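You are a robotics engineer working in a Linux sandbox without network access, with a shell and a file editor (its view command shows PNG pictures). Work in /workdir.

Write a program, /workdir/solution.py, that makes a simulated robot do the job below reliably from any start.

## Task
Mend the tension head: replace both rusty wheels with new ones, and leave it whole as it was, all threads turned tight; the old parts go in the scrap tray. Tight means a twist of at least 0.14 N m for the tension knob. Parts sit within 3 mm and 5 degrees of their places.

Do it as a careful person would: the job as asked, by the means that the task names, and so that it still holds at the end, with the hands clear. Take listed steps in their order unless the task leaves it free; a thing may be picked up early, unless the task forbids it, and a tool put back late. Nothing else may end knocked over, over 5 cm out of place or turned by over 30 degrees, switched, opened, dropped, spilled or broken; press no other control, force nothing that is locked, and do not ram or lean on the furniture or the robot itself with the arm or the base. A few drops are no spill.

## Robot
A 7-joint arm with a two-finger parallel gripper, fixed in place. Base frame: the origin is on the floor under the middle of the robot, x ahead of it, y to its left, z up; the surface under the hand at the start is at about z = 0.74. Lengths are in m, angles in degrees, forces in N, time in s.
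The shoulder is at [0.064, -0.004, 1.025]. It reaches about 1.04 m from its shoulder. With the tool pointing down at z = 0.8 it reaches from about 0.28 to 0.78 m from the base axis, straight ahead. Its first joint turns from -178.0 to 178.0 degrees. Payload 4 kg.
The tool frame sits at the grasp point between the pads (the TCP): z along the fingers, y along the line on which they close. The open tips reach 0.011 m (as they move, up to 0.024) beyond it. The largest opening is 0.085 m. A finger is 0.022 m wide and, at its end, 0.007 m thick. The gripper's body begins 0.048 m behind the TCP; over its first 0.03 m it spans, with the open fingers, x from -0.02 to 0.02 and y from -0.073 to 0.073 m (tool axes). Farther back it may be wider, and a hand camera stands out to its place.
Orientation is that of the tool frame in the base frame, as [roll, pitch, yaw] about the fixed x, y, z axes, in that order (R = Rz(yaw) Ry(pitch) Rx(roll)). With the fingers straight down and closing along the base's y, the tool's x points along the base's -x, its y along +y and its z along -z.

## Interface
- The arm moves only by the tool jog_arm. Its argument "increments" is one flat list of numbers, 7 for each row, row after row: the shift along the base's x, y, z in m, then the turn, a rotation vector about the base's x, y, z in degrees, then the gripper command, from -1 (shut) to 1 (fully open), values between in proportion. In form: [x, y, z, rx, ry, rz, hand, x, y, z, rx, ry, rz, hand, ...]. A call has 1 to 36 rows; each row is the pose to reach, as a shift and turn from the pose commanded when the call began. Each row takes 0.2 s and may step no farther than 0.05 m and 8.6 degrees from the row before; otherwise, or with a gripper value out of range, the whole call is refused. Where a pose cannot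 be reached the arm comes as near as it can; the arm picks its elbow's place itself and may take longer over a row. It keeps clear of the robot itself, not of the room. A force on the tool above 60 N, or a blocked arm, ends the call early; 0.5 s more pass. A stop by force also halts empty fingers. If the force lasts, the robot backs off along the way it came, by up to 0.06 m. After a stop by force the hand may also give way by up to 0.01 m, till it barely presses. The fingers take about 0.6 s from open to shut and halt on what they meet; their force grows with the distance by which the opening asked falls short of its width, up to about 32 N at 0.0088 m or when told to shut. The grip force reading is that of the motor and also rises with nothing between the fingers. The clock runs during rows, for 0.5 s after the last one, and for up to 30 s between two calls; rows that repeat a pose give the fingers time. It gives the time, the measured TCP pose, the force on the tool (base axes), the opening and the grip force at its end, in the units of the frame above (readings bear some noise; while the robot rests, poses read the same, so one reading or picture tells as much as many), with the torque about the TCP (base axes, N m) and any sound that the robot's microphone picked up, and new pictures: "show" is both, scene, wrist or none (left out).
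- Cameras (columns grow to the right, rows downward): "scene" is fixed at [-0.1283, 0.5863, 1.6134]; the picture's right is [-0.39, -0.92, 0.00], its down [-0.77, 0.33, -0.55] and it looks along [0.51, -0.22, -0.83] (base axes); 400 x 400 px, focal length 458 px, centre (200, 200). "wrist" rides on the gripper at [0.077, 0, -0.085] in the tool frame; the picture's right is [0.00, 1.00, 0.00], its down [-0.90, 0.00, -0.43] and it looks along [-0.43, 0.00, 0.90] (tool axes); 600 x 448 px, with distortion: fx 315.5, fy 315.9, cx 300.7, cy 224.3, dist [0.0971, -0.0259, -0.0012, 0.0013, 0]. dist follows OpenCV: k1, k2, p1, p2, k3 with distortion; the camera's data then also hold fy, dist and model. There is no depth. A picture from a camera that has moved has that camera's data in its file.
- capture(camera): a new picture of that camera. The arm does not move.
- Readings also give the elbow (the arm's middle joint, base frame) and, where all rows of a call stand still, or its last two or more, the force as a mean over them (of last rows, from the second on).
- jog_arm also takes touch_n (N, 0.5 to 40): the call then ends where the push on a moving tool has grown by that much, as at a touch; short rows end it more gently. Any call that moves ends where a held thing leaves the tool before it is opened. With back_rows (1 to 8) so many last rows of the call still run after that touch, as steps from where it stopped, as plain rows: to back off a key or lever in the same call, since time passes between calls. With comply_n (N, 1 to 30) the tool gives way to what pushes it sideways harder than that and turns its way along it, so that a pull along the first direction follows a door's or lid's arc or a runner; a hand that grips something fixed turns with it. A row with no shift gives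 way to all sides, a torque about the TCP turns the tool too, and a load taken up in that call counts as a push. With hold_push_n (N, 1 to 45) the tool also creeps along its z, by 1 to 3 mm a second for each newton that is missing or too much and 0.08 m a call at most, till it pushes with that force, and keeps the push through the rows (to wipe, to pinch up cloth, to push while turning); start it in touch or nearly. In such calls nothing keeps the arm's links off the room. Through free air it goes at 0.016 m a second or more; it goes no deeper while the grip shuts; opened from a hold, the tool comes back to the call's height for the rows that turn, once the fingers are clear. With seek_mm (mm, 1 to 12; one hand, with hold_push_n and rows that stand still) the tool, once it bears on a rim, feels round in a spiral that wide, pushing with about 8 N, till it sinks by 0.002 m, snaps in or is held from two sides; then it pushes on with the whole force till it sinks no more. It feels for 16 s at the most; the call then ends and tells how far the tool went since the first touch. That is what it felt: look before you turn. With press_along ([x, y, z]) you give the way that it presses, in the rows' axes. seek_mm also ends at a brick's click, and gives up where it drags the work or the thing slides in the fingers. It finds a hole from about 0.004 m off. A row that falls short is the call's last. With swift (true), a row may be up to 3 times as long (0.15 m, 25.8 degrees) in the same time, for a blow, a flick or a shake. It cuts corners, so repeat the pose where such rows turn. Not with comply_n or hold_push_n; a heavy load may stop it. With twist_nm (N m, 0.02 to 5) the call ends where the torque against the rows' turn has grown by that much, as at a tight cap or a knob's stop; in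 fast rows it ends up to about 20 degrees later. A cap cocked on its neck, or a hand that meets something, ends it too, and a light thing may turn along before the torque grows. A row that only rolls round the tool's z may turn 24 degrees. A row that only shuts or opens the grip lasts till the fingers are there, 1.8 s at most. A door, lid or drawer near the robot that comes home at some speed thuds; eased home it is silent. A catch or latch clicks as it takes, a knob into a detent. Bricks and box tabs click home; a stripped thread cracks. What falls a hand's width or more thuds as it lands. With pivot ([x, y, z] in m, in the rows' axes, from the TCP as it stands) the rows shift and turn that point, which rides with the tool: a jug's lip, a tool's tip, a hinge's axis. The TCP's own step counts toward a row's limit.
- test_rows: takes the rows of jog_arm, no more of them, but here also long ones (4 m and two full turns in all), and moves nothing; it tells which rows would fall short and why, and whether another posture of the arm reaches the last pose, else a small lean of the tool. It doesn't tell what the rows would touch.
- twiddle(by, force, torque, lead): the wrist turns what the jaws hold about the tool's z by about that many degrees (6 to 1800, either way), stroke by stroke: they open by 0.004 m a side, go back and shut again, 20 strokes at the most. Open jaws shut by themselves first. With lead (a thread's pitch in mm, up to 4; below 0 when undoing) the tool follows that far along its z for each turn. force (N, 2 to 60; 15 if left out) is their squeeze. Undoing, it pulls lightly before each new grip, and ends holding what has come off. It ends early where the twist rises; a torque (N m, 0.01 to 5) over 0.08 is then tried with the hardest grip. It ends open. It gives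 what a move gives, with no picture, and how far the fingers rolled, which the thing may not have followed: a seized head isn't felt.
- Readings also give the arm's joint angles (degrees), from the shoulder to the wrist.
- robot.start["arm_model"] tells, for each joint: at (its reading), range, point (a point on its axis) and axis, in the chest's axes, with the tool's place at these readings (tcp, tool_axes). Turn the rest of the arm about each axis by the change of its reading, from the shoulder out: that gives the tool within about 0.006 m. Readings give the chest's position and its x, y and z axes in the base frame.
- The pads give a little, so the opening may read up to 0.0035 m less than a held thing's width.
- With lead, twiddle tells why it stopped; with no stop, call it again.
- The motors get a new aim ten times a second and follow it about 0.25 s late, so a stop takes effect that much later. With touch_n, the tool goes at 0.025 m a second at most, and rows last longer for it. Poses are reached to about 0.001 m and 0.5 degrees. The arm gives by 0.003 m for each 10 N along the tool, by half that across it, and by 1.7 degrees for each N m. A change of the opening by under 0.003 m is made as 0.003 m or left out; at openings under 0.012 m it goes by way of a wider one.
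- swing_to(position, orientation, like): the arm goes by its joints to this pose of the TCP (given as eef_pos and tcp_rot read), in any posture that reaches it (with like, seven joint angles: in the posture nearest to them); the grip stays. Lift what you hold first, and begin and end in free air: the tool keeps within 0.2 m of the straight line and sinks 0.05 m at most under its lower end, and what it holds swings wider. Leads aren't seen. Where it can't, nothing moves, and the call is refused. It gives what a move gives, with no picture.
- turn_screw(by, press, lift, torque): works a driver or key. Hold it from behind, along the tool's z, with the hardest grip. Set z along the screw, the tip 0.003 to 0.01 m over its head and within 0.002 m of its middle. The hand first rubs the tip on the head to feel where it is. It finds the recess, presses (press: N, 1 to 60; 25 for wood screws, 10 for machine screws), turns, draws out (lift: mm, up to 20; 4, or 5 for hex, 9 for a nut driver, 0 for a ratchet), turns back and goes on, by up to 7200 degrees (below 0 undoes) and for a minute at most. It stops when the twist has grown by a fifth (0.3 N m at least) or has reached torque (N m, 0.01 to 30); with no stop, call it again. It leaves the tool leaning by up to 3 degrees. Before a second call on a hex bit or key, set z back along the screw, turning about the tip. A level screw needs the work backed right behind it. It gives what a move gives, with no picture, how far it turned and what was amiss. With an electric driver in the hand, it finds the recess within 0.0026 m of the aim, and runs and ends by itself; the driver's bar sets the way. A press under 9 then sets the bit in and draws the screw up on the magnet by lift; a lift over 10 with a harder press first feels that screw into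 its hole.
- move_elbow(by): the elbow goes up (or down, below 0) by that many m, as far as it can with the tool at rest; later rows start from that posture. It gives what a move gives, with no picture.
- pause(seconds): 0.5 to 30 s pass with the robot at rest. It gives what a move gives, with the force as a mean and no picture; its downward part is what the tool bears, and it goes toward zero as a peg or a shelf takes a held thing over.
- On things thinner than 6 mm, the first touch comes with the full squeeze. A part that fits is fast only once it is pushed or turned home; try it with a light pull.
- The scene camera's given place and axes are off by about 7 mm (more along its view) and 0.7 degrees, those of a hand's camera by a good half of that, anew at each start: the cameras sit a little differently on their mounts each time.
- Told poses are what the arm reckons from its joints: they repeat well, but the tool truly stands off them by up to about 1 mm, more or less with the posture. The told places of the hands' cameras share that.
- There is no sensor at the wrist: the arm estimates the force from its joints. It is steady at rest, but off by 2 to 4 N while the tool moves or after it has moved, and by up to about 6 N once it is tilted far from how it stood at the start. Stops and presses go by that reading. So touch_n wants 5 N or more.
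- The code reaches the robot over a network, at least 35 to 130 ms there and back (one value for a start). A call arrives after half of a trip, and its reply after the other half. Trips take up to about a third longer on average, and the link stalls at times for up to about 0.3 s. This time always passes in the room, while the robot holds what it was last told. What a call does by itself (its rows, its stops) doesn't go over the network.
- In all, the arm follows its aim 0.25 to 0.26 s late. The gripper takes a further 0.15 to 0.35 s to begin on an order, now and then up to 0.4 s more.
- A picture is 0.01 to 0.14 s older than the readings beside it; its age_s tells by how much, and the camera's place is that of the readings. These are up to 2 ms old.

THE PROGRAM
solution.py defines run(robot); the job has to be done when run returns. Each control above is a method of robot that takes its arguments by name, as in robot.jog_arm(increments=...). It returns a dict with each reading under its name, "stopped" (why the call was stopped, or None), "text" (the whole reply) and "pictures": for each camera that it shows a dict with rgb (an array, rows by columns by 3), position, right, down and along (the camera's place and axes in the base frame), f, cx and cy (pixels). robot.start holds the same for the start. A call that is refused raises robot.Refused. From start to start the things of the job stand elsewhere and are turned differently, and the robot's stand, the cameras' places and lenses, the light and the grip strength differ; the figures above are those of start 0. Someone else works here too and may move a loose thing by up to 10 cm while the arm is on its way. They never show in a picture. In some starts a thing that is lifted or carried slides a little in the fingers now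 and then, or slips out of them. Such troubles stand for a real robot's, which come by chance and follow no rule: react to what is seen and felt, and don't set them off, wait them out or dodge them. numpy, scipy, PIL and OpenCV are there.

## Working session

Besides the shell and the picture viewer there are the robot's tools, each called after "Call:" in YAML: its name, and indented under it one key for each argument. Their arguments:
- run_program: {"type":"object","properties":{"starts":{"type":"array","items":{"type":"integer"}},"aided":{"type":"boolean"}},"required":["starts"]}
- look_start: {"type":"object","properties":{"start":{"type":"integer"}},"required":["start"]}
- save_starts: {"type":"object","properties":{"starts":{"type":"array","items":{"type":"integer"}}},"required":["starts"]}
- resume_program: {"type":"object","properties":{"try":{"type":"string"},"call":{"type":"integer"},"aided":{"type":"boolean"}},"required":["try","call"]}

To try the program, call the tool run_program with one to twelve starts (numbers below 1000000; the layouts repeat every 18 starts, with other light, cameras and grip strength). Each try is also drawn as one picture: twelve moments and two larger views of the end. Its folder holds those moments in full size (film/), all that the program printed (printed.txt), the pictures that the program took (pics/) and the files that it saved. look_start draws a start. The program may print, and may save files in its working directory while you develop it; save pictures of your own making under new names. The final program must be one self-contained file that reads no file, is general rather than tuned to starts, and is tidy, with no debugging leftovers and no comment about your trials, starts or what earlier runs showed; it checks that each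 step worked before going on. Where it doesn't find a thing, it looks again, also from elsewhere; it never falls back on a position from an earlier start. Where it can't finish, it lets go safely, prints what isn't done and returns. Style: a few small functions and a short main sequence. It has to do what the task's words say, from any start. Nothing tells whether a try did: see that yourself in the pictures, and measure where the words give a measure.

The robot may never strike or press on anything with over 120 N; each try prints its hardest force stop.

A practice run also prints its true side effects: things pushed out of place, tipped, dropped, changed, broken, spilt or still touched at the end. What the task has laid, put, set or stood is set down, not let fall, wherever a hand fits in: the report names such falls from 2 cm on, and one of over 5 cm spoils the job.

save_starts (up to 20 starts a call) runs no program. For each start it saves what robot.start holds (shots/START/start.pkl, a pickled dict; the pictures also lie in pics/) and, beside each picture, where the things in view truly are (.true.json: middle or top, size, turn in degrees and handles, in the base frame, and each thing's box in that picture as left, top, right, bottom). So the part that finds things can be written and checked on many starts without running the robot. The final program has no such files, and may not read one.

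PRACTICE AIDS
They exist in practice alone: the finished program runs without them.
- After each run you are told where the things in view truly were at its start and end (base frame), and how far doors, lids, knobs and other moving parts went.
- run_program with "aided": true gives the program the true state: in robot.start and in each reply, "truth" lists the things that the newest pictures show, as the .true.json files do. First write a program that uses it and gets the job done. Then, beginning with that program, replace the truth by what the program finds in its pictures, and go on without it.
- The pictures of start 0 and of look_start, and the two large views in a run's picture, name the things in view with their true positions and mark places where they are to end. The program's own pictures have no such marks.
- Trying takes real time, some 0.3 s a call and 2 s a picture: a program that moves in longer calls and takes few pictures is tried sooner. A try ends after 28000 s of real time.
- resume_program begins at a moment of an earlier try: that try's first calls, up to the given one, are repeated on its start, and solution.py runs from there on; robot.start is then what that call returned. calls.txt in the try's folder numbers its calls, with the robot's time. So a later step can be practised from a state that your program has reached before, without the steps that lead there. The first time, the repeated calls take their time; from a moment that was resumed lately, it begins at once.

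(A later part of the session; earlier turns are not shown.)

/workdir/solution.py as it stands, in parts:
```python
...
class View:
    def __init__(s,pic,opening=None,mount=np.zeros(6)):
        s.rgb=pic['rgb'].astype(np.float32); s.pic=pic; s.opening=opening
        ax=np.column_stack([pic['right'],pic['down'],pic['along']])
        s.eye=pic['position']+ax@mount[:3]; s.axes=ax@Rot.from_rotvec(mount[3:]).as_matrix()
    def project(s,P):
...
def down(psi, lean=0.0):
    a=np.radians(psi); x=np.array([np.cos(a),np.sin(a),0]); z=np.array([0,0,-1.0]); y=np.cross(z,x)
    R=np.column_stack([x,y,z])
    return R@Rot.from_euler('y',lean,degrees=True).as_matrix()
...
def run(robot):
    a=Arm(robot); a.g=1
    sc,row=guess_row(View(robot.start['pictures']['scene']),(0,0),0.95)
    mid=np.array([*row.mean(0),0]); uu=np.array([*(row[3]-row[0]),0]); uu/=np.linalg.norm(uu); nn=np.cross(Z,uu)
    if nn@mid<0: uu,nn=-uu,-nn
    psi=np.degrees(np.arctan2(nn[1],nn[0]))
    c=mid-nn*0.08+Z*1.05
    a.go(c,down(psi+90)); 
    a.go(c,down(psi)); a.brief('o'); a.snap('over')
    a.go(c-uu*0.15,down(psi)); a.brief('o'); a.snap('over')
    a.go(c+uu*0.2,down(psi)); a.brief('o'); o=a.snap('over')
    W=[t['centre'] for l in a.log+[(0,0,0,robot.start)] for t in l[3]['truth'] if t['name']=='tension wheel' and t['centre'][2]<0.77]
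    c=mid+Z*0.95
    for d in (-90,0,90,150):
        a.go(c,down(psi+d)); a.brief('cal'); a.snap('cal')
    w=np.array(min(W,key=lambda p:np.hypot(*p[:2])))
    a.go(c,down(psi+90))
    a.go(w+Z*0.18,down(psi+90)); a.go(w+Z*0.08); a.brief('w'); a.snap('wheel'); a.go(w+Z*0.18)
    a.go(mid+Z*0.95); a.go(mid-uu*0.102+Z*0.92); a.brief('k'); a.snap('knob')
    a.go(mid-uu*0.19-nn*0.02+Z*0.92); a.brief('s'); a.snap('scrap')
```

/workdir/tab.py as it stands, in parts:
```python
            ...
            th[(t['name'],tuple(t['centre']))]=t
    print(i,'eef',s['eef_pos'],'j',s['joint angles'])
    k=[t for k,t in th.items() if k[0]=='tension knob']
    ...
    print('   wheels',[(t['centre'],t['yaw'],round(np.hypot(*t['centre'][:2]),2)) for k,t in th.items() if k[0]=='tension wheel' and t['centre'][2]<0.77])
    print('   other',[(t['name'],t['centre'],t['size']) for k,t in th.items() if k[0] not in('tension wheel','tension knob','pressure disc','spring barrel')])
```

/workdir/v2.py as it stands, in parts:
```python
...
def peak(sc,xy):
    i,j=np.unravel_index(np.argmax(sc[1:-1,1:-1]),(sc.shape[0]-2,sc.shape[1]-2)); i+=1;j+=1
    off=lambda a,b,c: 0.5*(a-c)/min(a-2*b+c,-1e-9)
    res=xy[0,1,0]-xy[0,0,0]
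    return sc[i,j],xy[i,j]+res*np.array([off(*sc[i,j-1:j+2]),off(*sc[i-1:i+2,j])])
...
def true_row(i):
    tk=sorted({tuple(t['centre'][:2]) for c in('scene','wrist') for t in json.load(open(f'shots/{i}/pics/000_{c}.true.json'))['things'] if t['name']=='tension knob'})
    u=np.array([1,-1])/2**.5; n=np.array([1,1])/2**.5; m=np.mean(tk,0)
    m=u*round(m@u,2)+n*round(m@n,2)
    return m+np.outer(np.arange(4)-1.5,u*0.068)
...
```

View /workdir/m.png

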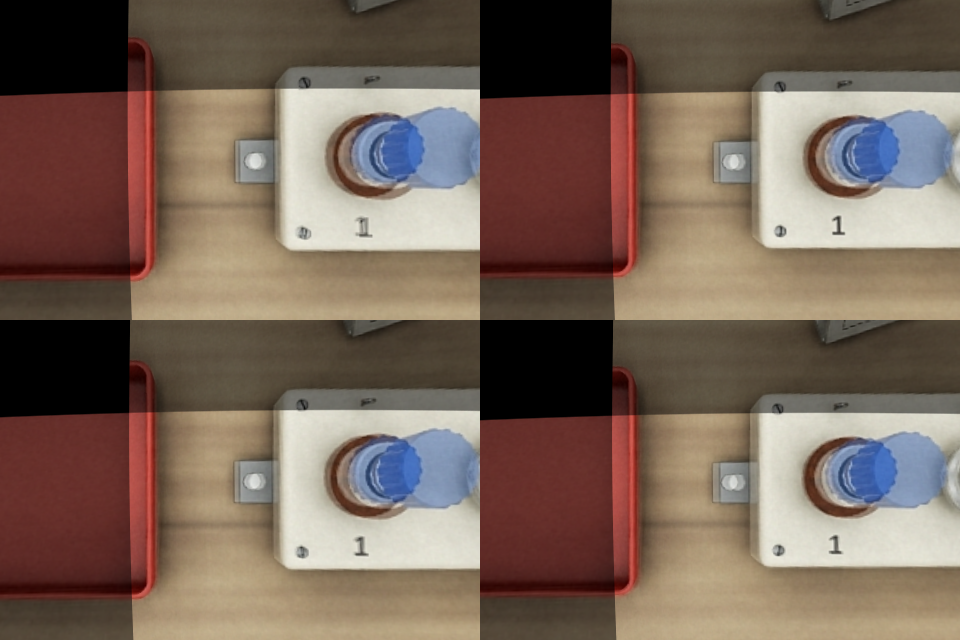

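```bash
cd /workdir; cat > main.py <<'E'
"""Mend the tension head: swap its two rusty wheels for new ones."""
from collections import namedtuple

import cv2
import numpy as np
from scipy import ndimage
from scipy.optimize import least_squares
from scipy.spatial.transform import Rotation

# Heights in the base frame and sizes of the tension head (m).
TABLE = 0.74
TRAY_FLOOR = TABLE + 0.004
TRAY_RIM = TABLE + 0.027
PLATE = TABLE + 0.034
POST_TIP = TABLE + 0.1015
THREAD_START = TABLE + 0.094
KNOB_TOP = TABLE + 0.108
PLATE_HALF = np.array([0.14, 0.044])
POSTS = (np.arange(4) - 1.5) * 0.068
BORE = 0.0032
LEAD_MM = 1.0
TWIST = 0.25

# Fingertip heights for travelling, and the lane in front of the head.
LOW = TABLE + 0.045
CLEAR = KNOB_TOP + 0.012
SURVEY = TABLE + 0.28
LANE = -0.11

# The arm and its hand.
UP = np.array([0.0, 0.0, 1.0])
SHOULDER = np.array([0.06, 0.0, 1.025])
REACH = 0.73
TIP = 0.024
WRIST_TO_TIP = 0.334
FULL_OPEN = 0.085
BITE = 0.002


# ---------------------------------------------------------------- pictures

def channels(img):
    return np.moveaxis(img + 4.0, -1, 0)


def is_blue(img):
    r, g, b = channels(img)
    return (b > 1.45 * g) & (b > 1.8 * r)


def is_bluish(img):
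    r, g, b = channels(img)
    return b > 1.35 * r


def is_red(img):
    r, g, b = channels(img)
    return (r > 1.9 * g) & (b > 0.72 * g) & (r > 60)


def is_rusty(img):
    r, g, b = channels(img)
    return (r > 1.4 * g) & (b < 0.8 * g)


def is_pale(img):
    r, g, b = channels(img)
    return (r < 1.3 * b) & (b < 1.3 * r) & (g > 55)


def is_black(img):
    return img.max(-1) < 75


Part = namedtuple("Part", "name radius height seat colour bored")
KNOB = Part("tension knob", 0.013, 0.02, THREAD_START, is_blue, False)
BARREL = Part("spring barrel", 0.0095, 0.02, TABLE + 0.068, is_black, True)
DISC = Part("pressure disc", 0.0135, 0.01, TABLE + 0.058, is_pale, True)
OLD_WHEEL = Part("rusty wheel", 0.018, 0.01, TABLE + 0.048, is_rusty, True)
NEW_WHEEL = Part("new wheel", 0.018, 0.01, TABLE + 0.048, is_pale, True)


class Trouble(Exception):
    """A step has not worked."""


class Slipped(Trouble):
    """The part has left the fingers."""


def at(xy, z):
    return np.array([xy[0], xy[1], z])


def heading(v):
    return np.degrees(np.arctan2(v[1], v[0]))


def wrap(angle):
    return (angle + 180) % 360 - 180


def project(pic, mount, points):
    """Pixel columns and rows of points; mount corrects the camera's place and axes."""
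    axes = np.column_stack([pic["right"], pic["down"], pic["along"]])
    eye = pic["position"] + axes @ mount[:3]
    local = (points - eye) @ axes @ Rotation.from_rotvec(mount[3:]).as_matrix()
    x, y = np.moveaxis(local[..., :2] / np.maximum(local[..., 2:], 1e-3), -1, 0)
    k1, k2, p1, p2, k3 = pic.get("dist", np.zeros(5))
    r2 = np.minimum(x * x + y * y, 2.0)
    k = 1 + r2 * (k1 + r2 * (k2 + r2 * k3))
    col = pic["cx"] + pic["f"] * (x * k + 2 * p1 * x * y + p2 * (r2 + 2 * x * x))
    row = pic["cy"] + pic.get("fy", pic["f"]) * (y * k + p1 * (r2 + 2 * y * y) + 2 * p2 * x * y)
    return col, row


class View:
    """A picture; gap is the free width between the fingers, None if nothing is hidden."""

    def __init__(self, pic, mount=np.zeros(6), gap=None):
        self.pic, self.mount, self.gap = pic, mount, gap
        self.rgb = pic["rgb"].astype(np.float32)

    def sample(self, xy, z):
        """The colours at a grid of points of the level z, and which of them are in sight."""
        col, row = project(self.pic, self.mount, np.dstack([xy, np.full(xy.shape[:2], z)]))
        height, width = self.rgb.shape[:2]
        seen = (col > 2) & (col < width - 3) & (row > 2) & (row < height - 3)
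        if self.gap is not None:
            between = (row < 380) & (abs(col - self.pic["cx"]) < self.gap * 1100 - 8)
            seen &= between | (row < (250 if self.gap else 225))
        img = cv2.remap(self.rgb, col.astype(np.float32), row.astype(np.float32),
                        cv2.INTER_LINEAR, borderMode=cv2.BORDER_REPLICATE)
        return img, seen

    def share(self, colour, centre, z, inner, outer):
        """The share of a ring round centre that has the colour."""
        angle = np.linspace(0, 2 * np.pi, 48, endpoint=False)
        ring = np.linspace(inner, outer, 4)[:, None, None] * np.column_stack([np.cos(angle), np.sin(angle)])
        img, seen = self.sample(centre[:2] + ring, z)
        return (colour(img) & seen).sum() / max(seen.sum(), 24)


def grid(centre, half, step):
    ticks = np.arange(-round(half / step), round(half / step) + 1) * step
    return np.dstack(np.meshgrid(centre[0] + ticks, centre[1] + ticks))


def kernel_polar(radius):
    ticks = np.arange(-int(radius) - 4, int(radius) + 5)
    x, y = np.meshgrid(ticks, ticks)
    return np.hypot(x, y), np.arctan2(y, x)


def weighted(field, kernel):
    return cv2.filter2D(field.astype(np.float32), -1, kernel.astype(np.float32))


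def disc_mean(field, radius):
    inside = kernel_polar(radius)[0] <= radius
    return weighted(field, inside / inside.sum())


def roundness(img, seen, radius):
    """How well the edges round each pixel form a circle of that radius, up to 1."""
    light = cv2.GaussianBlur(np.log(img + 20), (0, 0), 0.8)
    gx, gy = cv2.Sobel(light, -1, 1, 0, scale=1 / 8), cv2.Sobel(light, -1, 0, 1, scale=1 / 8)
    xx, yy, xy = (gx * gx).sum(2), (gy * gy).sum(2), (gx * gy).sum(2)
    trust = seen / (xx + yy + 0.05 ** 2)
    r, angle = kernel_polar(radius)
    ring = np.exp(-0.5 * (r - radius) ** 2)
    ring /= ring.sum()
    return (weighted((xx - yy) * trust, ring * np.cos(2 * angle))
            + weighted(2 * xy * trust, ring * np.sin(2 * angle)))


def peaks(score, xy, least):
    """The local maxima over least as (score, place), the best first."""
    tops = (score == ndimage.maximum_filter(score, 9)) & (score > least)
    step, found = xy[0, 1, 0] - xy[0, 0, 0], []
    for i, j in np.argwhere(tops[1:-1, 1:-1]) + 1:
        shift = [(a - c) / min(2 * (a - 2 * b + c), -1e-9)
                 for a, b, c in (score[i, j - 1:j + 2], score[i - 1:i + 2, j])]
        found.append((score[i, j], xy[i, j] + step * np.array(shift)))
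    return sorted(found, key=lambda peak: -peak[0])


def find_faces(view, part, centre, top, within, step=0.0005, least=0.45, bore=True):
    """Places near centre where the round top face of the part shows at the level top."""
    xy = grid(centre, within + part.radius + 6 * step, step)
    img, seen = view.sample(xy, top)
    score = roundness(img, seen, part.radius / step)
    if bore and part.bored and part is not BARREL:
        score = (2 * score + roundness(img, seen, BORE / step)) / 3
    return [place for _, place in peaks(score, xy, least)
            if np.linalg.norm(place - centre[:2]) <= within
            and view.share(part.colour, place, top, 0.005, part.radius - 0.002) > 0.6]


def find_row(view):
    """Rough places of four blue knobs in a row, or None."""
    step, pitch = 0.002, POSTS[1] - POSTS[0]
    xy = grid(SHOULDER, 0.9, step)
    img, seen = view.sample(xy, KNOB_TOP - 0.006)
    r, g, b = channels(img)
    blue = np.clip((b - np.maximum(g, r)) / (b + g + 22) / 0.12 - 1, 0, 1) * seen
    score = disc_mean(blue, 0.012 / step) - disc_mean(blue, 0.034 / step)
    spots = [place for _, place in peaks(score, xy, 0.35)[:30]]
    best, best_row = 0.6, None
    for i, a in enumerate(spots):
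        for c in spots[:i]:
            span = np.linalg.norm(c - a)
            gaps = round(span / pitch)
            if not 1 <= gaps <= 3 or abs(span - gaps * pitch) > 0.008:
                continue
            for first in range(4 - gaps):
                row = (a + c) / 2 + np.outer(np.arange(4) - first - gaps / 2, (c - a) / span * pitch)
                fit = ndimage.map_coordinates(score, ((row - xy[0, 0]) / step).T[::-1], order=1).mean()
                if fit > best:
                    best, best_row = fit, row
    return best_row


# ---------------------------------------------------------------- the hand

def upright(yaw):
    """The tool pointing down, with its camera side toward the heading yaw."""
    return Rotation.from_euler("xyz", [180, 0, yaw], degrees=True)


def lean_to_reach(tip):
    """The outward lean, as a rotation, without which the fingertips would not get there."""
    out = at(tip - SHOULDER, 0)
    far = np.linalg.norm(out)
    for lean in np.radians(np.arange(0, 35, 0.5)):
        rise = tip[2] + WRIST_TO_TIP * np.cos(lean) - SHOULDER[2]
        if np.hypot(far - WRIST_TO_TIP * np.sin(lean), rise) <= REACH:
            return Rotation.from_rotvec(np.cross(out / far, UP) * lean)
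    raise Trouble("a place is out of reach")


class Hand:
    """Moves the point between the shut fingertips and keeps track of what is held."""

    def __init__(self, robot):
        self.robot, self.mount, self.jaw, self.load = robot, np.zeros(6), FULL_OPEN, None
        self.aim, self.aim_rot = np.zeros(3), Rotation.identity()
        self.read(robot.start, 1.0)

    def read(self, reply, trust):
        """Take in a reply; trust is how far the commanded pose is now the measured one."""
        self.reply, self.opening = reply, reply["opening"]
        self.rot = Rotation.from_euler("xyz", reply["tcp_rot"], degrees=True)
        self.tip = reply["eef_pos"] + self.rot.apply(TIP * UP)
        self.yaw = heading(self.rot.apply([1, 0, 0]))
        self.aim = self.aim + trust * (self.tip - self.aim)
        self.aim_rot = (self.rot * self.aim_rot.inv()) ** trust * self.aim_rot
        if self.load and not self.holds(self.load):
            part, self.load = self.load, None
            raise Slipped(f"the {part.name} slipped out")

    def holds(self, part):
        return -0.004 < self.opening - 2 * part.radius < 0.003

    def jog(self, poses, **options):
        """Run through poses (tip, rotation); True if the arm was stopped on the way."""
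        start, back = self.aim - self.aim_rot.apply(TIP * UP), self.aim_rot.inv()
        rows = [[*(tip - rot.apply(TIP * UP) - start), *(rot * back).as_rotvec(degrees=True),
                 2 * self.jaw / FULL_OPEN - 1] for tip, rot in poses]
        reply = self.robot.jog_arm(increments=np.ravel(rows).tolist(), show="none", **options)
        self.aim, self.aim_rot = poses[-1]
        short = np.linalg.norm(reply["eef_pos"] - start - rows[-1][:3]) > 0.003
        self.read(reply, 1.0 if reply["stopped"] or short else 0.3)
        return bool(reply["stopped"])

    def turn_to(self, yaw, tip):
        """The turn to that heading that keeps the last joint within its range."""
        turn = wrap(yaw - heading(self.aim_rot.apply([1, 0, 0])))
        swing = wrap(heading(tip - SHOULDER) - heading(self.tip - SHOULDER))
        joint = self.reply["joint angles"][6] - swing + turn
        return turn - 360 * np.sign(joint) if abs(joint) > 180 else turn

    def go(self, tip, yaw=None, rot=None, step=0.04, touch=None):
        """Move in a straight line; True if a touch ended the move."""
        if rot is None:
            rot = lean_to_reach(tip) * upright(self.yaw if yaw is None else yaw)
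        turn = self.turn_to(heading(rot.apply([1, 0, 0])), tip)
        start, start_rot = self.aim, self.aim_rot
        tilt = rot * (Rotation.from_euler("z", turn, degrees=True) * start_rot).inv()
        angle = abs(turn) + np.degrees(tilt.magnitude())
        count = max(1, int(np.ceil(max(np.linalg.norm(tip - start) / step, angle / 8))))
        poses = [(start + t * (tip - start),
                  tilt ** t * Rotation.from_euler("z", t * turn, degrees=True) * start_rot)
                 for t in np.arange(1, count + 1) / count]
        per_call = 36 if angle < 170 else 20
        for first in range(0, count, per_call):
            if self.jog(poses[first:first + per_call], **({"touch_n": touch} if touch else {})):
                if touch:
                    return True
                raise Trouble(f"the arm was stopped: {self.reply['stopped']}")
        return False

    def rise(self, z, step=0.02):
        if self.aim[2] < z - 0.002:
            self.go(at(self.aim, z), step=step)

    def lower(self, target, rot):
        """Feel the way down to target; the height by which it stays short."""
        for _ in range(3):
            before = self.tip[2]
            if not self.go(target, rot=rot, step=0.0025, touch=6):
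                break
            if self.tip[2] - target[2] < 0.006 or before - self.tip[2] < 0.001:
                break
        return self.tip[2] - target[2]

    def seek(self):
        """Feel round for the post with the bore of the held part, and push it down."""
        self.jog([(self.aim, self.aim_rot)] * 3, hold_push_n=8, seek_mm=5)
        self.read(self.reply, 1.0)

    def set_jaw(self, width):
        self.jaw, self.load = min(width, FULL_OPEN), None
        self.jog([(self.aim, self.aim_rot)])

    def open_for(self, part):
        self.set_jaw(2 * part.radius + 0.014)

    def grip(self, part):
        self.set_jaw(0.0)
        if not self.holds(part):
            self.open_for(part)
            raise Slipped(f"the fingers did not close on the {part.name}")
        self.load = part

    def twiddle(self, by, **options):
        """Turn the knob; why it stopped, or None."""
        self.load = None
        self.read(self.robot.twiddle(by=by, lead=LEAD_MM * np.sign(by), **options), 1.0)
        if self.holds(KNOB):
            self.jaw, self.load = 0.0, KNOB
        else:
            self.jaw = 2 * KNOB.radius + 0.014
        return self.reply["stopped"]

    def look(self):
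        pic = self.robot.capture(camera="wrist")["pictures"]["wrist"]
        return View(pic, self.mount, 0.0 if self.load else self.opening)

    def offset_of_load(self):
        """Where the held part shows, from where it ought to; None if it is not made out."""
        view = View(self.look().pic, self.mount)
        face = self.tip - self.rot.apply(UP) * (self.load.height - BITE)
        found = find_faces(view, self.load, face, face[2], 0.008, least=0.3)
        return found[0] - face[:2] if found else None


# ---------------------------------------------------------------- the bench

class Head:
    """The tension head's frame: u along the posts, n away from the robot."""

    def __init__(self, row):
        self.centre = row.mean(0)
        u = (row[-1] - row[0]) / np.linalg.norm(row[-1] - row[0])
        self.axes = np.array([u, [-u[1], u[0]]])
        self.axes *= np.sign(self.axes[1] @ self.centre)
        self.facing = heading(self.axes[1])
        self.yaw = self.facing + 90
        self.posts = [self.world(u, 0) for u in POSTS]

    def world(self, u, n):
        return self.centre + np.array([u, n]) @ self.axes

    def local(self, xy):
        return (xy[..., :2] - self.centre) @ self.axes.T

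    def gap(self, xy):
        """The distance from the line of posts."""
        u, n = np.moveaxis(self.local(xy), -1, 0)
        return np.hypot(np.maximum(abs(u) - POSTS[-1], 0), n)

    def covers(self, xy, margin=0.0):
        return np.all(abs(self.local(xy)) < PLATE_HALF + margin, axis=-1)


def sight_head(hand):
    """Find the head roughly, swinging the hand round the base if it is not in view."""
    pictures, home, yaw = hand.robot.start["pictures"], hand.tip, hand.yaw
    views = [View(pictures["scene"]), View(pictures["wrist"], gap=hand.opening)]
    for swing in (30, -30, 60, -60, 90, -90, 0):
        for view in views:
            row = find_row(view)
            if row is not None:
                return Head(row)
        turn = Rotation.from_euler("z", swing, degrees=True)
        hand.go(at(SHOULDER + turn.apply(home - SHOULDER), SURVEY + 0.06), yaw + swing - 45)
        views = [View(hand.robot.capture(camera="scene")["pictures"]["scene"]), hand.look()]
    raise Trouble("the tension head was not found")


def fit_head(views, head):
    """Fit the row of knobs and the camera's seat on the hand to several views together."""
    sightings = [(view.pic, u, np.array(project(view.pic, view.mount, at(place, KNOB_TOP))))
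                 for view in views for u, post in zip(POSTS, head.posts)
                 for place in find_faces(view, KNOB, post, KNOB_TOP, 0.02, least=0.5)[:1]]
    if len(sightings) < 8:
        raise Trouble("the knobs were not made out")

    def knob(x, u):
        return x[6:8] + u * np.array([np.cos(x[8]), np.sin(x[8])])

    def misfit(x):
        errors = [project(pic, x[:6], at(knob(x, u), KNOB_TOP)) - px for pic, u, px in sightings]
        return np.concatenate([*errors, x[:3] / 0.008, x[3:6] / 0.016])

    guess = [0] * 6 + [*head.centre, np.radians(heading(head.axes[0]))]
    x = least_squares(misfit, guess, loss="soft_l1", x_scale=0.001).x
    return Head(np.array([knob(x, u) for u in POSTS])), x[:6]


def measure_head(hand):
    """The head, and those of its posts that bear a rusty wheel."""
    head = sight_head(hand)
    hand.go(at(head.world(0, -0.05), SURVEY), head.facing)
    views = [hand.look()]
    row = find_row(views[0])
    head = head if row is None else Head(row)
    for turn, height in ((0, 0.08), (-90, 0.08), (90, 0.08), (90, 0.03)):
        hand.go(at(head.centre, KNOB_TOP + height), head.facing + turn)
        views.append(hand.look())
    head, hand.mount = fit_head(views, head)
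    views = [View(view.pic, hand.mount, view.gap) for view in views]
    top = OLD_WHEEL.seat + OLD_WHEEL.height
    rust = [max(view.share(is_rusty, post, top, 0.015, 0.017) for view in views) for post in head.posts]
    return head, [head.posts[i] for i in sorted(np.argsort(rust)[-2:]) if rust[i] > 0.2]


def travel(hand, head, xy, yaw, z=LOW):
    """Bring the fingertips over xy, by way of the lane and high enough where the head is."""
    (u0, n0), (u1, n1) = head.local(hand.aim), head.local(xy)
    route = [hand.aim[:2], xy[:2]]
    if abs(u1 - u0) > 0.1 or abs(wrap(yaw - hand.yaw)) > 20 and n0 > LANE and hand.aim[2] < CLEAR - 0.005:
        route[1:1] = [head.world(u0, min(n0, LANE)), head.world(u1, min(n1, LANE))]
    for leg, (a, b) in enumerate(zip(route, route[1:])):
        level = max(z, CLEAR if head.gap(np.linspace(a, b, 20)).min() < 0.085 else LOW)
        if abs(hand.aim[2] - level) > 0.003:
            hand.go(at(a, level), step=0.02 if hand.load else 0.04)
        turning = leg == 1 or len(route) == 2
        if turning or np.linalg.norm(b - a) > 0.001:
            hand.go(at(b, level), yaw if turning else None, step=0.03)


def survey(hand, head, near):
    """Views of the bench from high up, the first of them from over near."""
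    first = head.local(near)[0]
    for u in [first] + sorted((-0.28, 0.0, 0.28), key=lambda u: abs(u - first)):
        hand.rise(CLEAR)
        travel(hand, head, head.world(u, -0.04), hand.yaw, CLEAR)
        hand.go(at(hand.aim, SURVEY), head.facing)
        yield hand.look()


def roomiest_yaw(head, xy, z, shunned=()):
    """The heading of the hand that keeps it best off the head and the board behind it."""
    outline = np.array([[x, side * y, h] for side in (-1, 1) for x, y, h in (
        (0.011, 0.03, 0), (-0.011, 0.03, 0), (0, 0.06, 0.05), (0, 0.073, 0.07),
        (0.06, 0.045, 0.09), (0.1, 0.045, 0.09), (0.08, 0, 0.09))])
    lean = lean_to_reach(at(xy, z)).magnitude()

    def room(yaw):
        points = at(xy, z) + Rotation.from_euler("z", yaw, degrees=True).apply(outline)
        (u, n), h = head.local(points).T, points[:, 2]
        stacks = np.min([np.linalg.norm(points[:, :2] - post, axis=1) for post in head.posts], 0) - 0.018
        plate = np.maximum(abs(u) - PLATE_HALF[0], abs(n) - PLATE_HALF[1])
        board = np.maximum(abs(u) - 0.3, 0.05 + (h - TABLE) / 2 - n)
        free = np.minimum.reduce([np.maximum(stacks, h - KNOB_TOP), np.maximum(plate, h - PLATE + 0.01), board])
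        slant = lean * abs(np.sin(np.radians(yaw - heading(at(xy, z) - SHOULDER))))
        tried = any(abs(wrap(2 * (yaw - other))) < 60 for other in shunned)
        return min(free.min(), 0.02) - 0.1 * slant - 1e-5 * abs(yaw - head.yaw) - 0.03 * tried

    return max(head.facing + np.arange(-120, 121, 15), key=room)


def support(view, head, xy, part):
    """The level on which a loose part at xy stands."""
    if head.covers(xy):
        return PLATE
    ring = (xy, TRAY_FLOOR, part.radius + 0.006, part.radius + 0.012)
    on_tray = view.share(is_bluish, *ring) + view.share(is_red, *ring) > 0.45
    return TRAY_FLOOR if on_tray else TABLE


def spot_part(view, head, part, near, within, step=0.0005):
    """Places (x, y, foot) of such parts that stand loose near a point, the nearest first."""
    places = []
    for level in (TABLE + 0.002, PLATE):
        for xy in find_faces(view, part, near, level + part.height, within, step):
            foot = support(view, head, xy, part)
            on_post = min(np.linalg.norm(xy - post) for post in head.posts) < 0.022
            if abs(foot - level) < 0.01 and not on_post:
                places += [at(p, foot) for p in find_faces(view, part, xy, foot + part.height, 0.006)[:1]]
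    return sorted(places, key=lambda place: np.linalg.norm(place[:2] - near[:2]))


def hover_over(hand, head, part, near, shunned):
    """Look from just above near; the part's place and the heading to take it with, or None."""
    for _ in range(3):
        yaw = roomiest_yaw(head, near, near[2], shunned)
        travel(hand, head, near, yaw, near[2] + 0.06)
        places = spot_part(hand.look(), head, part, near, 0.12)
        if not places:
            return None
        if np.linalg.norm(places[0] - near) < 0.015:
            return places[0], yaw
        near = places[0]
    return None


def locate(hand, head, part, near, shunned):
    """Find a loose part where it is expected, else anywhere on the bench."""
    found = near is not None and hover_over(hand, head, part, near, shunned)
    if found:
        return found
    start = head.world(0.28, 0) if near is None else near
    for view in survey(hand, head, start):
        for place in spot_part(view, head, part, hand.tip, 0.4, 0.001)[:3]:
            found = hover_over(hand, head, part, place, shunned)
            if found:
                return found
    raise Trouble(f"no {part.name} was found")


def close_on(hand, part, place, yaw):
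    """Go down round a part whose foot is at place and grip it."""
    rot = lean_to_reach(place) * upright(yaw)
    slant = 0.025 * abs(rot.apply([0, 1, 0])[2]) + 0.011 * abs(rot.apply([1, 0, 0])[2])
    target = place + UP * (BITE + slant)
    hand.go(target + UP * (part.height + 0.006), rot=rot, step=0.015)
    if hand.lower(target, rot) > 0.003:
        raise Slipped(f"the fingers did not get down round the {part.name}")
    hand.grip(part)


def pick_up(hand, head, part, near):
    """Take a loose part and lift it to the travelling height."""
    shunned = []
    for _ in range(5):
        hand.open_for(part)
        near, yaw = locate(hand, head, part, near, shunned)
        try:
            close_on(hand, part, near, yaw)
        except Slipped as why:
            print(f"{why}; looking again")
            shunned.append(yaw)
            hand.rise(near[2] + 0.05)
        else:
            return hand.rise(near[2] + 0.04, step=0.01)
    raise Trouble(f"the {part.name} could not be picked up")


def free_place(view, floor, levels, room, wanted, allowed=None):
    """The point nearest to wanted with nothing but floor within room of it, or None."""
    step = 0.002
    xy = grid(wanted, 0.2, step)
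    free = np.ones(xy.shape[:2], bool)
    for level in levels:
        img, seen = view.sample(xy, level)
        free &= ~ndimage.binary_opening(~floor(cv2.blur(img, (2, 2)), xy, seen), iterations=1) & seen
    good = ndimage.distance_transform_edt(np.pad(free, 1))[1:-1, 1:-1] * step >= room
    places = xy[good if allowed is None else good & allowed(xy)]
    return min(places, key=lambda place: np.linalg.norm(place - wanted), default=None)


def bare_wood(head):
    """A test for the colour of the table, learnt from the strip in front of the head."""
    def test(img, xy, seen):
        n = head.local(xy)[..., 1]
        strip = seen & (n < -0.06) & (n > -0.16)
        if not strip.any():
            return strip
        light = img.sum(2, keepdims=True) + 1
        tint = np.linalg.norm(img / light - np.median((img / light)[strip], 0), axis=2)
        wooden = np.median(img[strip], 0) @ [1, 0, -1.1] > 0
        return (tint < 0.035) & (light[..., 0] > 0.5 * np.median(light[strip])) & wooden
    return test


def set_down(hand, place, yaw):
    """Lower the held part till it stands, let go and lift the hand off."""
    part, rot = hand.load, lean_to_reach(place) * upright(yaw)
    hand.go(place + UP * 0.016, rot=rot, step=0.01)
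    hand.lower(place - UP * 0.004, rot)
    place = at(hand.tip, place[2])
    hand.open_for(part)
    hand.rise(place[2] + 0.05)
    return place


def park(hand, head):
    """Stand the held part on a bare spot of the table in front of the head."""
    here = np.clip(head.local(hand.aim)[0], -0.15, 0.3)
    for shift in (0, 0.06, -0.06, 0.12, -0.12, 0.18, -0.18):
        lane = head.world(here + shift, LANE)
        travel(hand, head, lane, head.yaw, CLEAR)
        spot = free_place(hand.look(), bare_wood(head), [TABLE], 0.04, lane,
                          lambda xy: abs(head.local(xy)[..., 1] - LANE + 0.02) < 0.03)
        if spot is not None:
            hand.go(at(spot, LOW), step=0.02)
            return set_down(hand, at(spot, TABLE), head.yaw)
    raise Trouble("there is no bare spot on the table")


def scrap_floor(img, xy, seen):
    """The scrap tray with its lettering, but without what lies in it."""
    red = ndimage.binary_opening(is_red(img) & seen, iterations=2)
    return ndimage.binary_closing(red, iterations=6) & ~(is_rusty(img) & ~red)


def scrap_place(view, near):
    """A free place in the scrap tray, on the robot's side of it, or None."""
    for room in (0.036, 0.028):
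        spot = free_place(view, scrap_floor, [TRAY_FLOOR, TRAY_RIM], room, near)
        if spot is not None:
            return spot
    return None


def find_scrap(hand, head):
    for view in survey(hand, head, head.world(-0.28, 0)):
        xy = grid(hand.tip, 0.45, 0.004)
        img, seen = view.sample(xy, TRAY_RIM)
        red = disc_mean(is_red(img) & seen, 10)
        if red.max() > 0.6:
            return xy[red > 0.9 * red.max()].mean(0)
    raise Trouble("the scrap tray was not found")


def discard(hand, head, tray):
    """Lay the held wheel in the scrap tray."""
    inward = (SHOULDER[:2] - tray) / np.linalg.norm(SHOULDER[:2] - tray)
    ahead = -head.axes[0]
    for back, side in ((0.05, 0), (0.0, 0), (0.12, 0), (0.05, 0.08), (-0.06, 0)):
        travel(hand, head, tray - back * ahead - (0.02 + side) * head.axes[1], head.yaw, CLEAR)
        spot = scrap_place(hand.look(), tray + 0.03 * inward - 0.05 * ahead)
        if spot is not None:
            hand.go(at(spot, LOW), head.yaw, step=0.02)
            return set_down(hand, at(spot, TRAY_FLOOR), head.yaw)
    raise Trouble("there is no free place in the scrap tray")


# ---------------------------------------------------------------- the posts

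def sits_on(view, part, post, foot, within=0.004):
    """The place where the part shows on the post, or None."""
    found = find_faces(view, part, post, foot + part.height, within, least=0.3, bore=False)
    return found[0] if found else None


def look_at_post(hand, head, post):
    travel(hand, head, post, head.yaw, CLEAR + 0.01)
    return hand.look()


def unscrew(hand, head, post):
    """Turn the knob off its thread; it ends in the fingers."""
    hand.open_for(KNOB)
    close_on(hand, KNOB, at(post, KNOB_TOP - KNOB.height), head.yaw)
    for _ in range(8):
        hand.twiddle(-720, force=60)
        if hand.load:
            return
        hand.go(at(post, min(hand.tip[2], THREAD_START + BITE)), step=0.005)
    raise Trouble("the knob does not come off")


def lift_off(hand, head, part, post):
    """Take the uppermost part off the post."""
    if part is KNOB:
        unscrew(hand, head, post)
    else:
        hand.open_for(part)
        close_on(hand, part, at(post, part.seat), head.yaw)
    hand.go(at(hand.aim, POST_TIP + 0.008), rot=hand.aim_rot, step=0.005)
    hand.rise(CLEAR)


def slide_on(hand, head, post):
    """Lower the held part over the post to its seat; True if it got there."""
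    part, rot = hand.load, upright(head.yaw)
    slack = 0.0035 if part is KNOB else 0.006
    hand.go(at(post, POST_TIP + 0.008), rot=rot, step=0.005)
    for _ in range(3):
        hand.lower(at(hand.aim if hand.tip[2] < POST_TIP - 0.003 else post, part.seat - 0.003), rot)
        if hand.tip[2] - BITE - part.seat < slack:
            return True
        hand.seek()
    return False


def twist_felt(hand):
    """Grip the knob and turn it on in small steps; the greatest twist that it bore."""
    rest = []
    for _ in range(3):
        hand.jog([(hand.aim, hand.aim_rot)] * 2)
        rest.append(hand.reply["moment"][2])
    hand.grip(KNOB)
    twist = 0.0
    for _ in range(15):
        hand.jog([(hand.aim, Rotation.from_euler("z", -1.5, degrees=True) * hand.aim_rot)] * 3)
        twist = max(twist, hand.reply["moment"][2] - np.mean(rest))
        if twist >= TWIST:
            break
    hand.open_for(KNOB)
    return twist


def tighten(hand, head, post):
    """Screw the knob down; the twist that it ends with."""
    twist = 0.0
    for _ in range(8):
        stopped = hand.twiddle(720, force=20, torque=TWIST)
        hand.open_for(KNOB)
        hand.go(at(post, max(hand.tip[2], KNOB_TOP - KNOB.height + BITE)), head.yaw if stopped else None, step=0.005)
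        twist = twist_felt(hand) if stopped else 0.0
        if twist >= TWIST:
            break
    return twist


def take_off(hand, head, part, post, put_away):
    """Move a part from its post to where put_away lays it; its place there."""
    dropped = None
    for _ in range(6):
        try:
            if sits_on(look_at_post(hand, head, post), part, post, part.seat, 0.006) is not None:
                lift_off(hand, head, part, post)
            elif dropped is None:
                raise Trouble(f"the {part.name} is not on its post")
            else:
                pick_up(hand, head, part, dropped)
            return put_away()
        except Slipped as why:
            print(f"{why}; trying again")
            dropped = at(hand.tip, TABLE)
            hand.open_for(part)
            hand.rise(CLEAR)
    raise Trouble(f"the {part.name} could not be taken off")


def put_on(hand, head, part, post, place):
    """Fetch a loose part and seat it on the post; a knob stays in the fingers."""
    for _ in range(8):
        try:
            pick_up(hand, head, part, place)
            leaning = hand.rot.apply(UP)[2] > -np.cos(np.radians(4))
            travel(hand, head, post, head.yaw)
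            offset = hand.offset_of_load()
            if leaning or offset is None or np.linalg.norm(offset) > 0.003 or not slide_on(hand, head, post):
                print(f"taking a new hold of the {part.name}")
                hand.rise(CLEAR, step=0.005)
                place = park(hand, head)
                continue
            if part is KNOB:
                return
        except Slipped as why:
            print(f"{why}; trying again")
        place = at(hand.tip, TABLE)
        hand.open_for(part)
        hand.rise(CLEAR)
        if sits_on(look_at_post(hand, head, post), part, post, part.seat) is not None:
            return
    raise Trouble(f"the {part.name} could not be put on")


def mend(hand, head, post):
    """Strip one post, swap its wheel and build it up again."""
    seated = KNOB_TOP - KNOB.height
    post = sits_on(look_at_post(hand, head, post), KNOB, post, seated)
    if post is None:
        raise Trouble("the knob was not made out")
    parked = {part: take_off(hand, head, part, post, lambda: park(hand, head)) for part in (KNOB, BARREL, DISC)}
    tray = find_scrap(hand, head)
    take_off(hand, head, OLD_WHEEL, post, lambda: discard(hand, head, tray))
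    for part in (NEW_WHEEL, DISC, BARREL, KNOB):
        put_on(hand, head, part, post, parked.get(part))
    twist = tighten(hand, head, post)
    hand.rise(CLEAR)
    if twist < TWIST or sits_on(look_at_post(hand, head, post), KNOB, post, seated, 0.0015) is None:
        raise Trouble("the knob is not down and tight")
    print(f"wheel replaced; its knob bears a twist of {twist:.2f} N m")


def run(robot):
    hand = Hand(robot)
    try:
        head, rusty = measure_head(hand)
        for post in rusty:
            mend(hand, head, post)
    except Trouble as why:
        print(f"not done: {why}")
    hand.rise(CLEAR + 0.03)
E
cat > tail.py <<'E'


# ======== development only
import pickle as _pk, traceback as _tb
_log=open('trace.txt','w',buffering=1)
def _w(*a): print(*a,file=_log)
def _f(v):
    if isinstance(v,np.ndarray): return str(np.round(v,4).tolist())
    if isinstance(v,(float,np.floating)): return str(round(float(v),4))
    if isinstance(v,Part): return v.name
    if isinstance(v,(list,tuple)): return '('+','.join(_f(x) for x in v)+')'
    if isinstance(v,(Hand,Head,View,Rotation)) or callable(v): return '.'
    return str(v)
class _Proxy:
    def __init__(s,r): s._r=r; s.start=r.start; s.Refused=r.Refused; s.n=0; s.known=set(); s.pics=[]
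    def __getattr__(s,name):
        fn=getattr(s._r,name)
        def call(**k):
            o=fn(**k); s.n+=1
            kk={a:b for a,b in k.items() if a not in('increments','show')}
            if name=='capture':
                new=[]
                for t in o.get('truth') or []:
                    key=(t['name'],tuple(t.get('centre',t.get('top'))),t.get('tilt'))
                    if key not in s.known: s.known.add(key); new.append(f"{key[0]}{list(key[1])}y{t.get('yaw')}t{key[2]}")
                p=o['pictures'][k['camera']]; cv2.imwrite(f'c{s.n:04d}.png',p['rgb'][...,::-1])
                s.pics.append((s.n,{a:b for a,b in p.items() if a!='rgb'},s.last,o.get('truth'))); _pk.dump(s.pics,open('pics.pkl','wb'))
                _w(f'   #{s.n} capture',*new)
            else:
                s.last={a:o[a] for a in('eef_pos','tcp_rot','opening')}
                extra=[l for l in o['text'].split('\n') if not l.startswith(('t:','eef_pos','tcp_rot','wrist_force','moment','opening','finger_force','joint','elbow','chest','mean f'))]
                _w(f"   #{s.n} {name}{kk or ''} t={o['t']} p={o['eef_pos']} r={o['tcp_rot']} F={o['wrist_force']} Mz={o['moment'][2]} w={o['opening']} j={o['joint angles'][3]},{o['joint angles'][6]}",*[e[:150] for e in extra])
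            return o
        return call
def _wrap(owner,name):
    fn=owner[name] if isinstance(owner,dict) else getattr(owner,name)
    def g(*a,**k):
        _w('>',name,*[_f(x) for x in a if _f(x)!='.'])
        try: r=fn(*a,**k)
        except Exception as e: _w('<',name,'RAISED',repr(e)); raise
        _w('<',name,_f(r)); return r
    if isinstance(owner,dict): owner[name]=g
    else: setattr(owner,name,g)
for _n in 'fit_head measure_head hover_over locate pick_up set_down park find_scrap discard sits_on unscrew lift_off slide_on twist_felt tighten take_off put_on mend stand_up close_on spot_part'.split():
    if _n in globals(): _wrap(globals(),_n)
_wrap(Hand,'offset_of_load')
_run=run; _print=print
def print(*a,**k):
    _print(*a,**k)
    if not k: _print('PRINT',*a,file=_log)
def run(robot):
    _run(_Proxy(robot))
E
cat main.py tail.py > solution.py; python3 -c "import solution"
```

```text
(no output)
```

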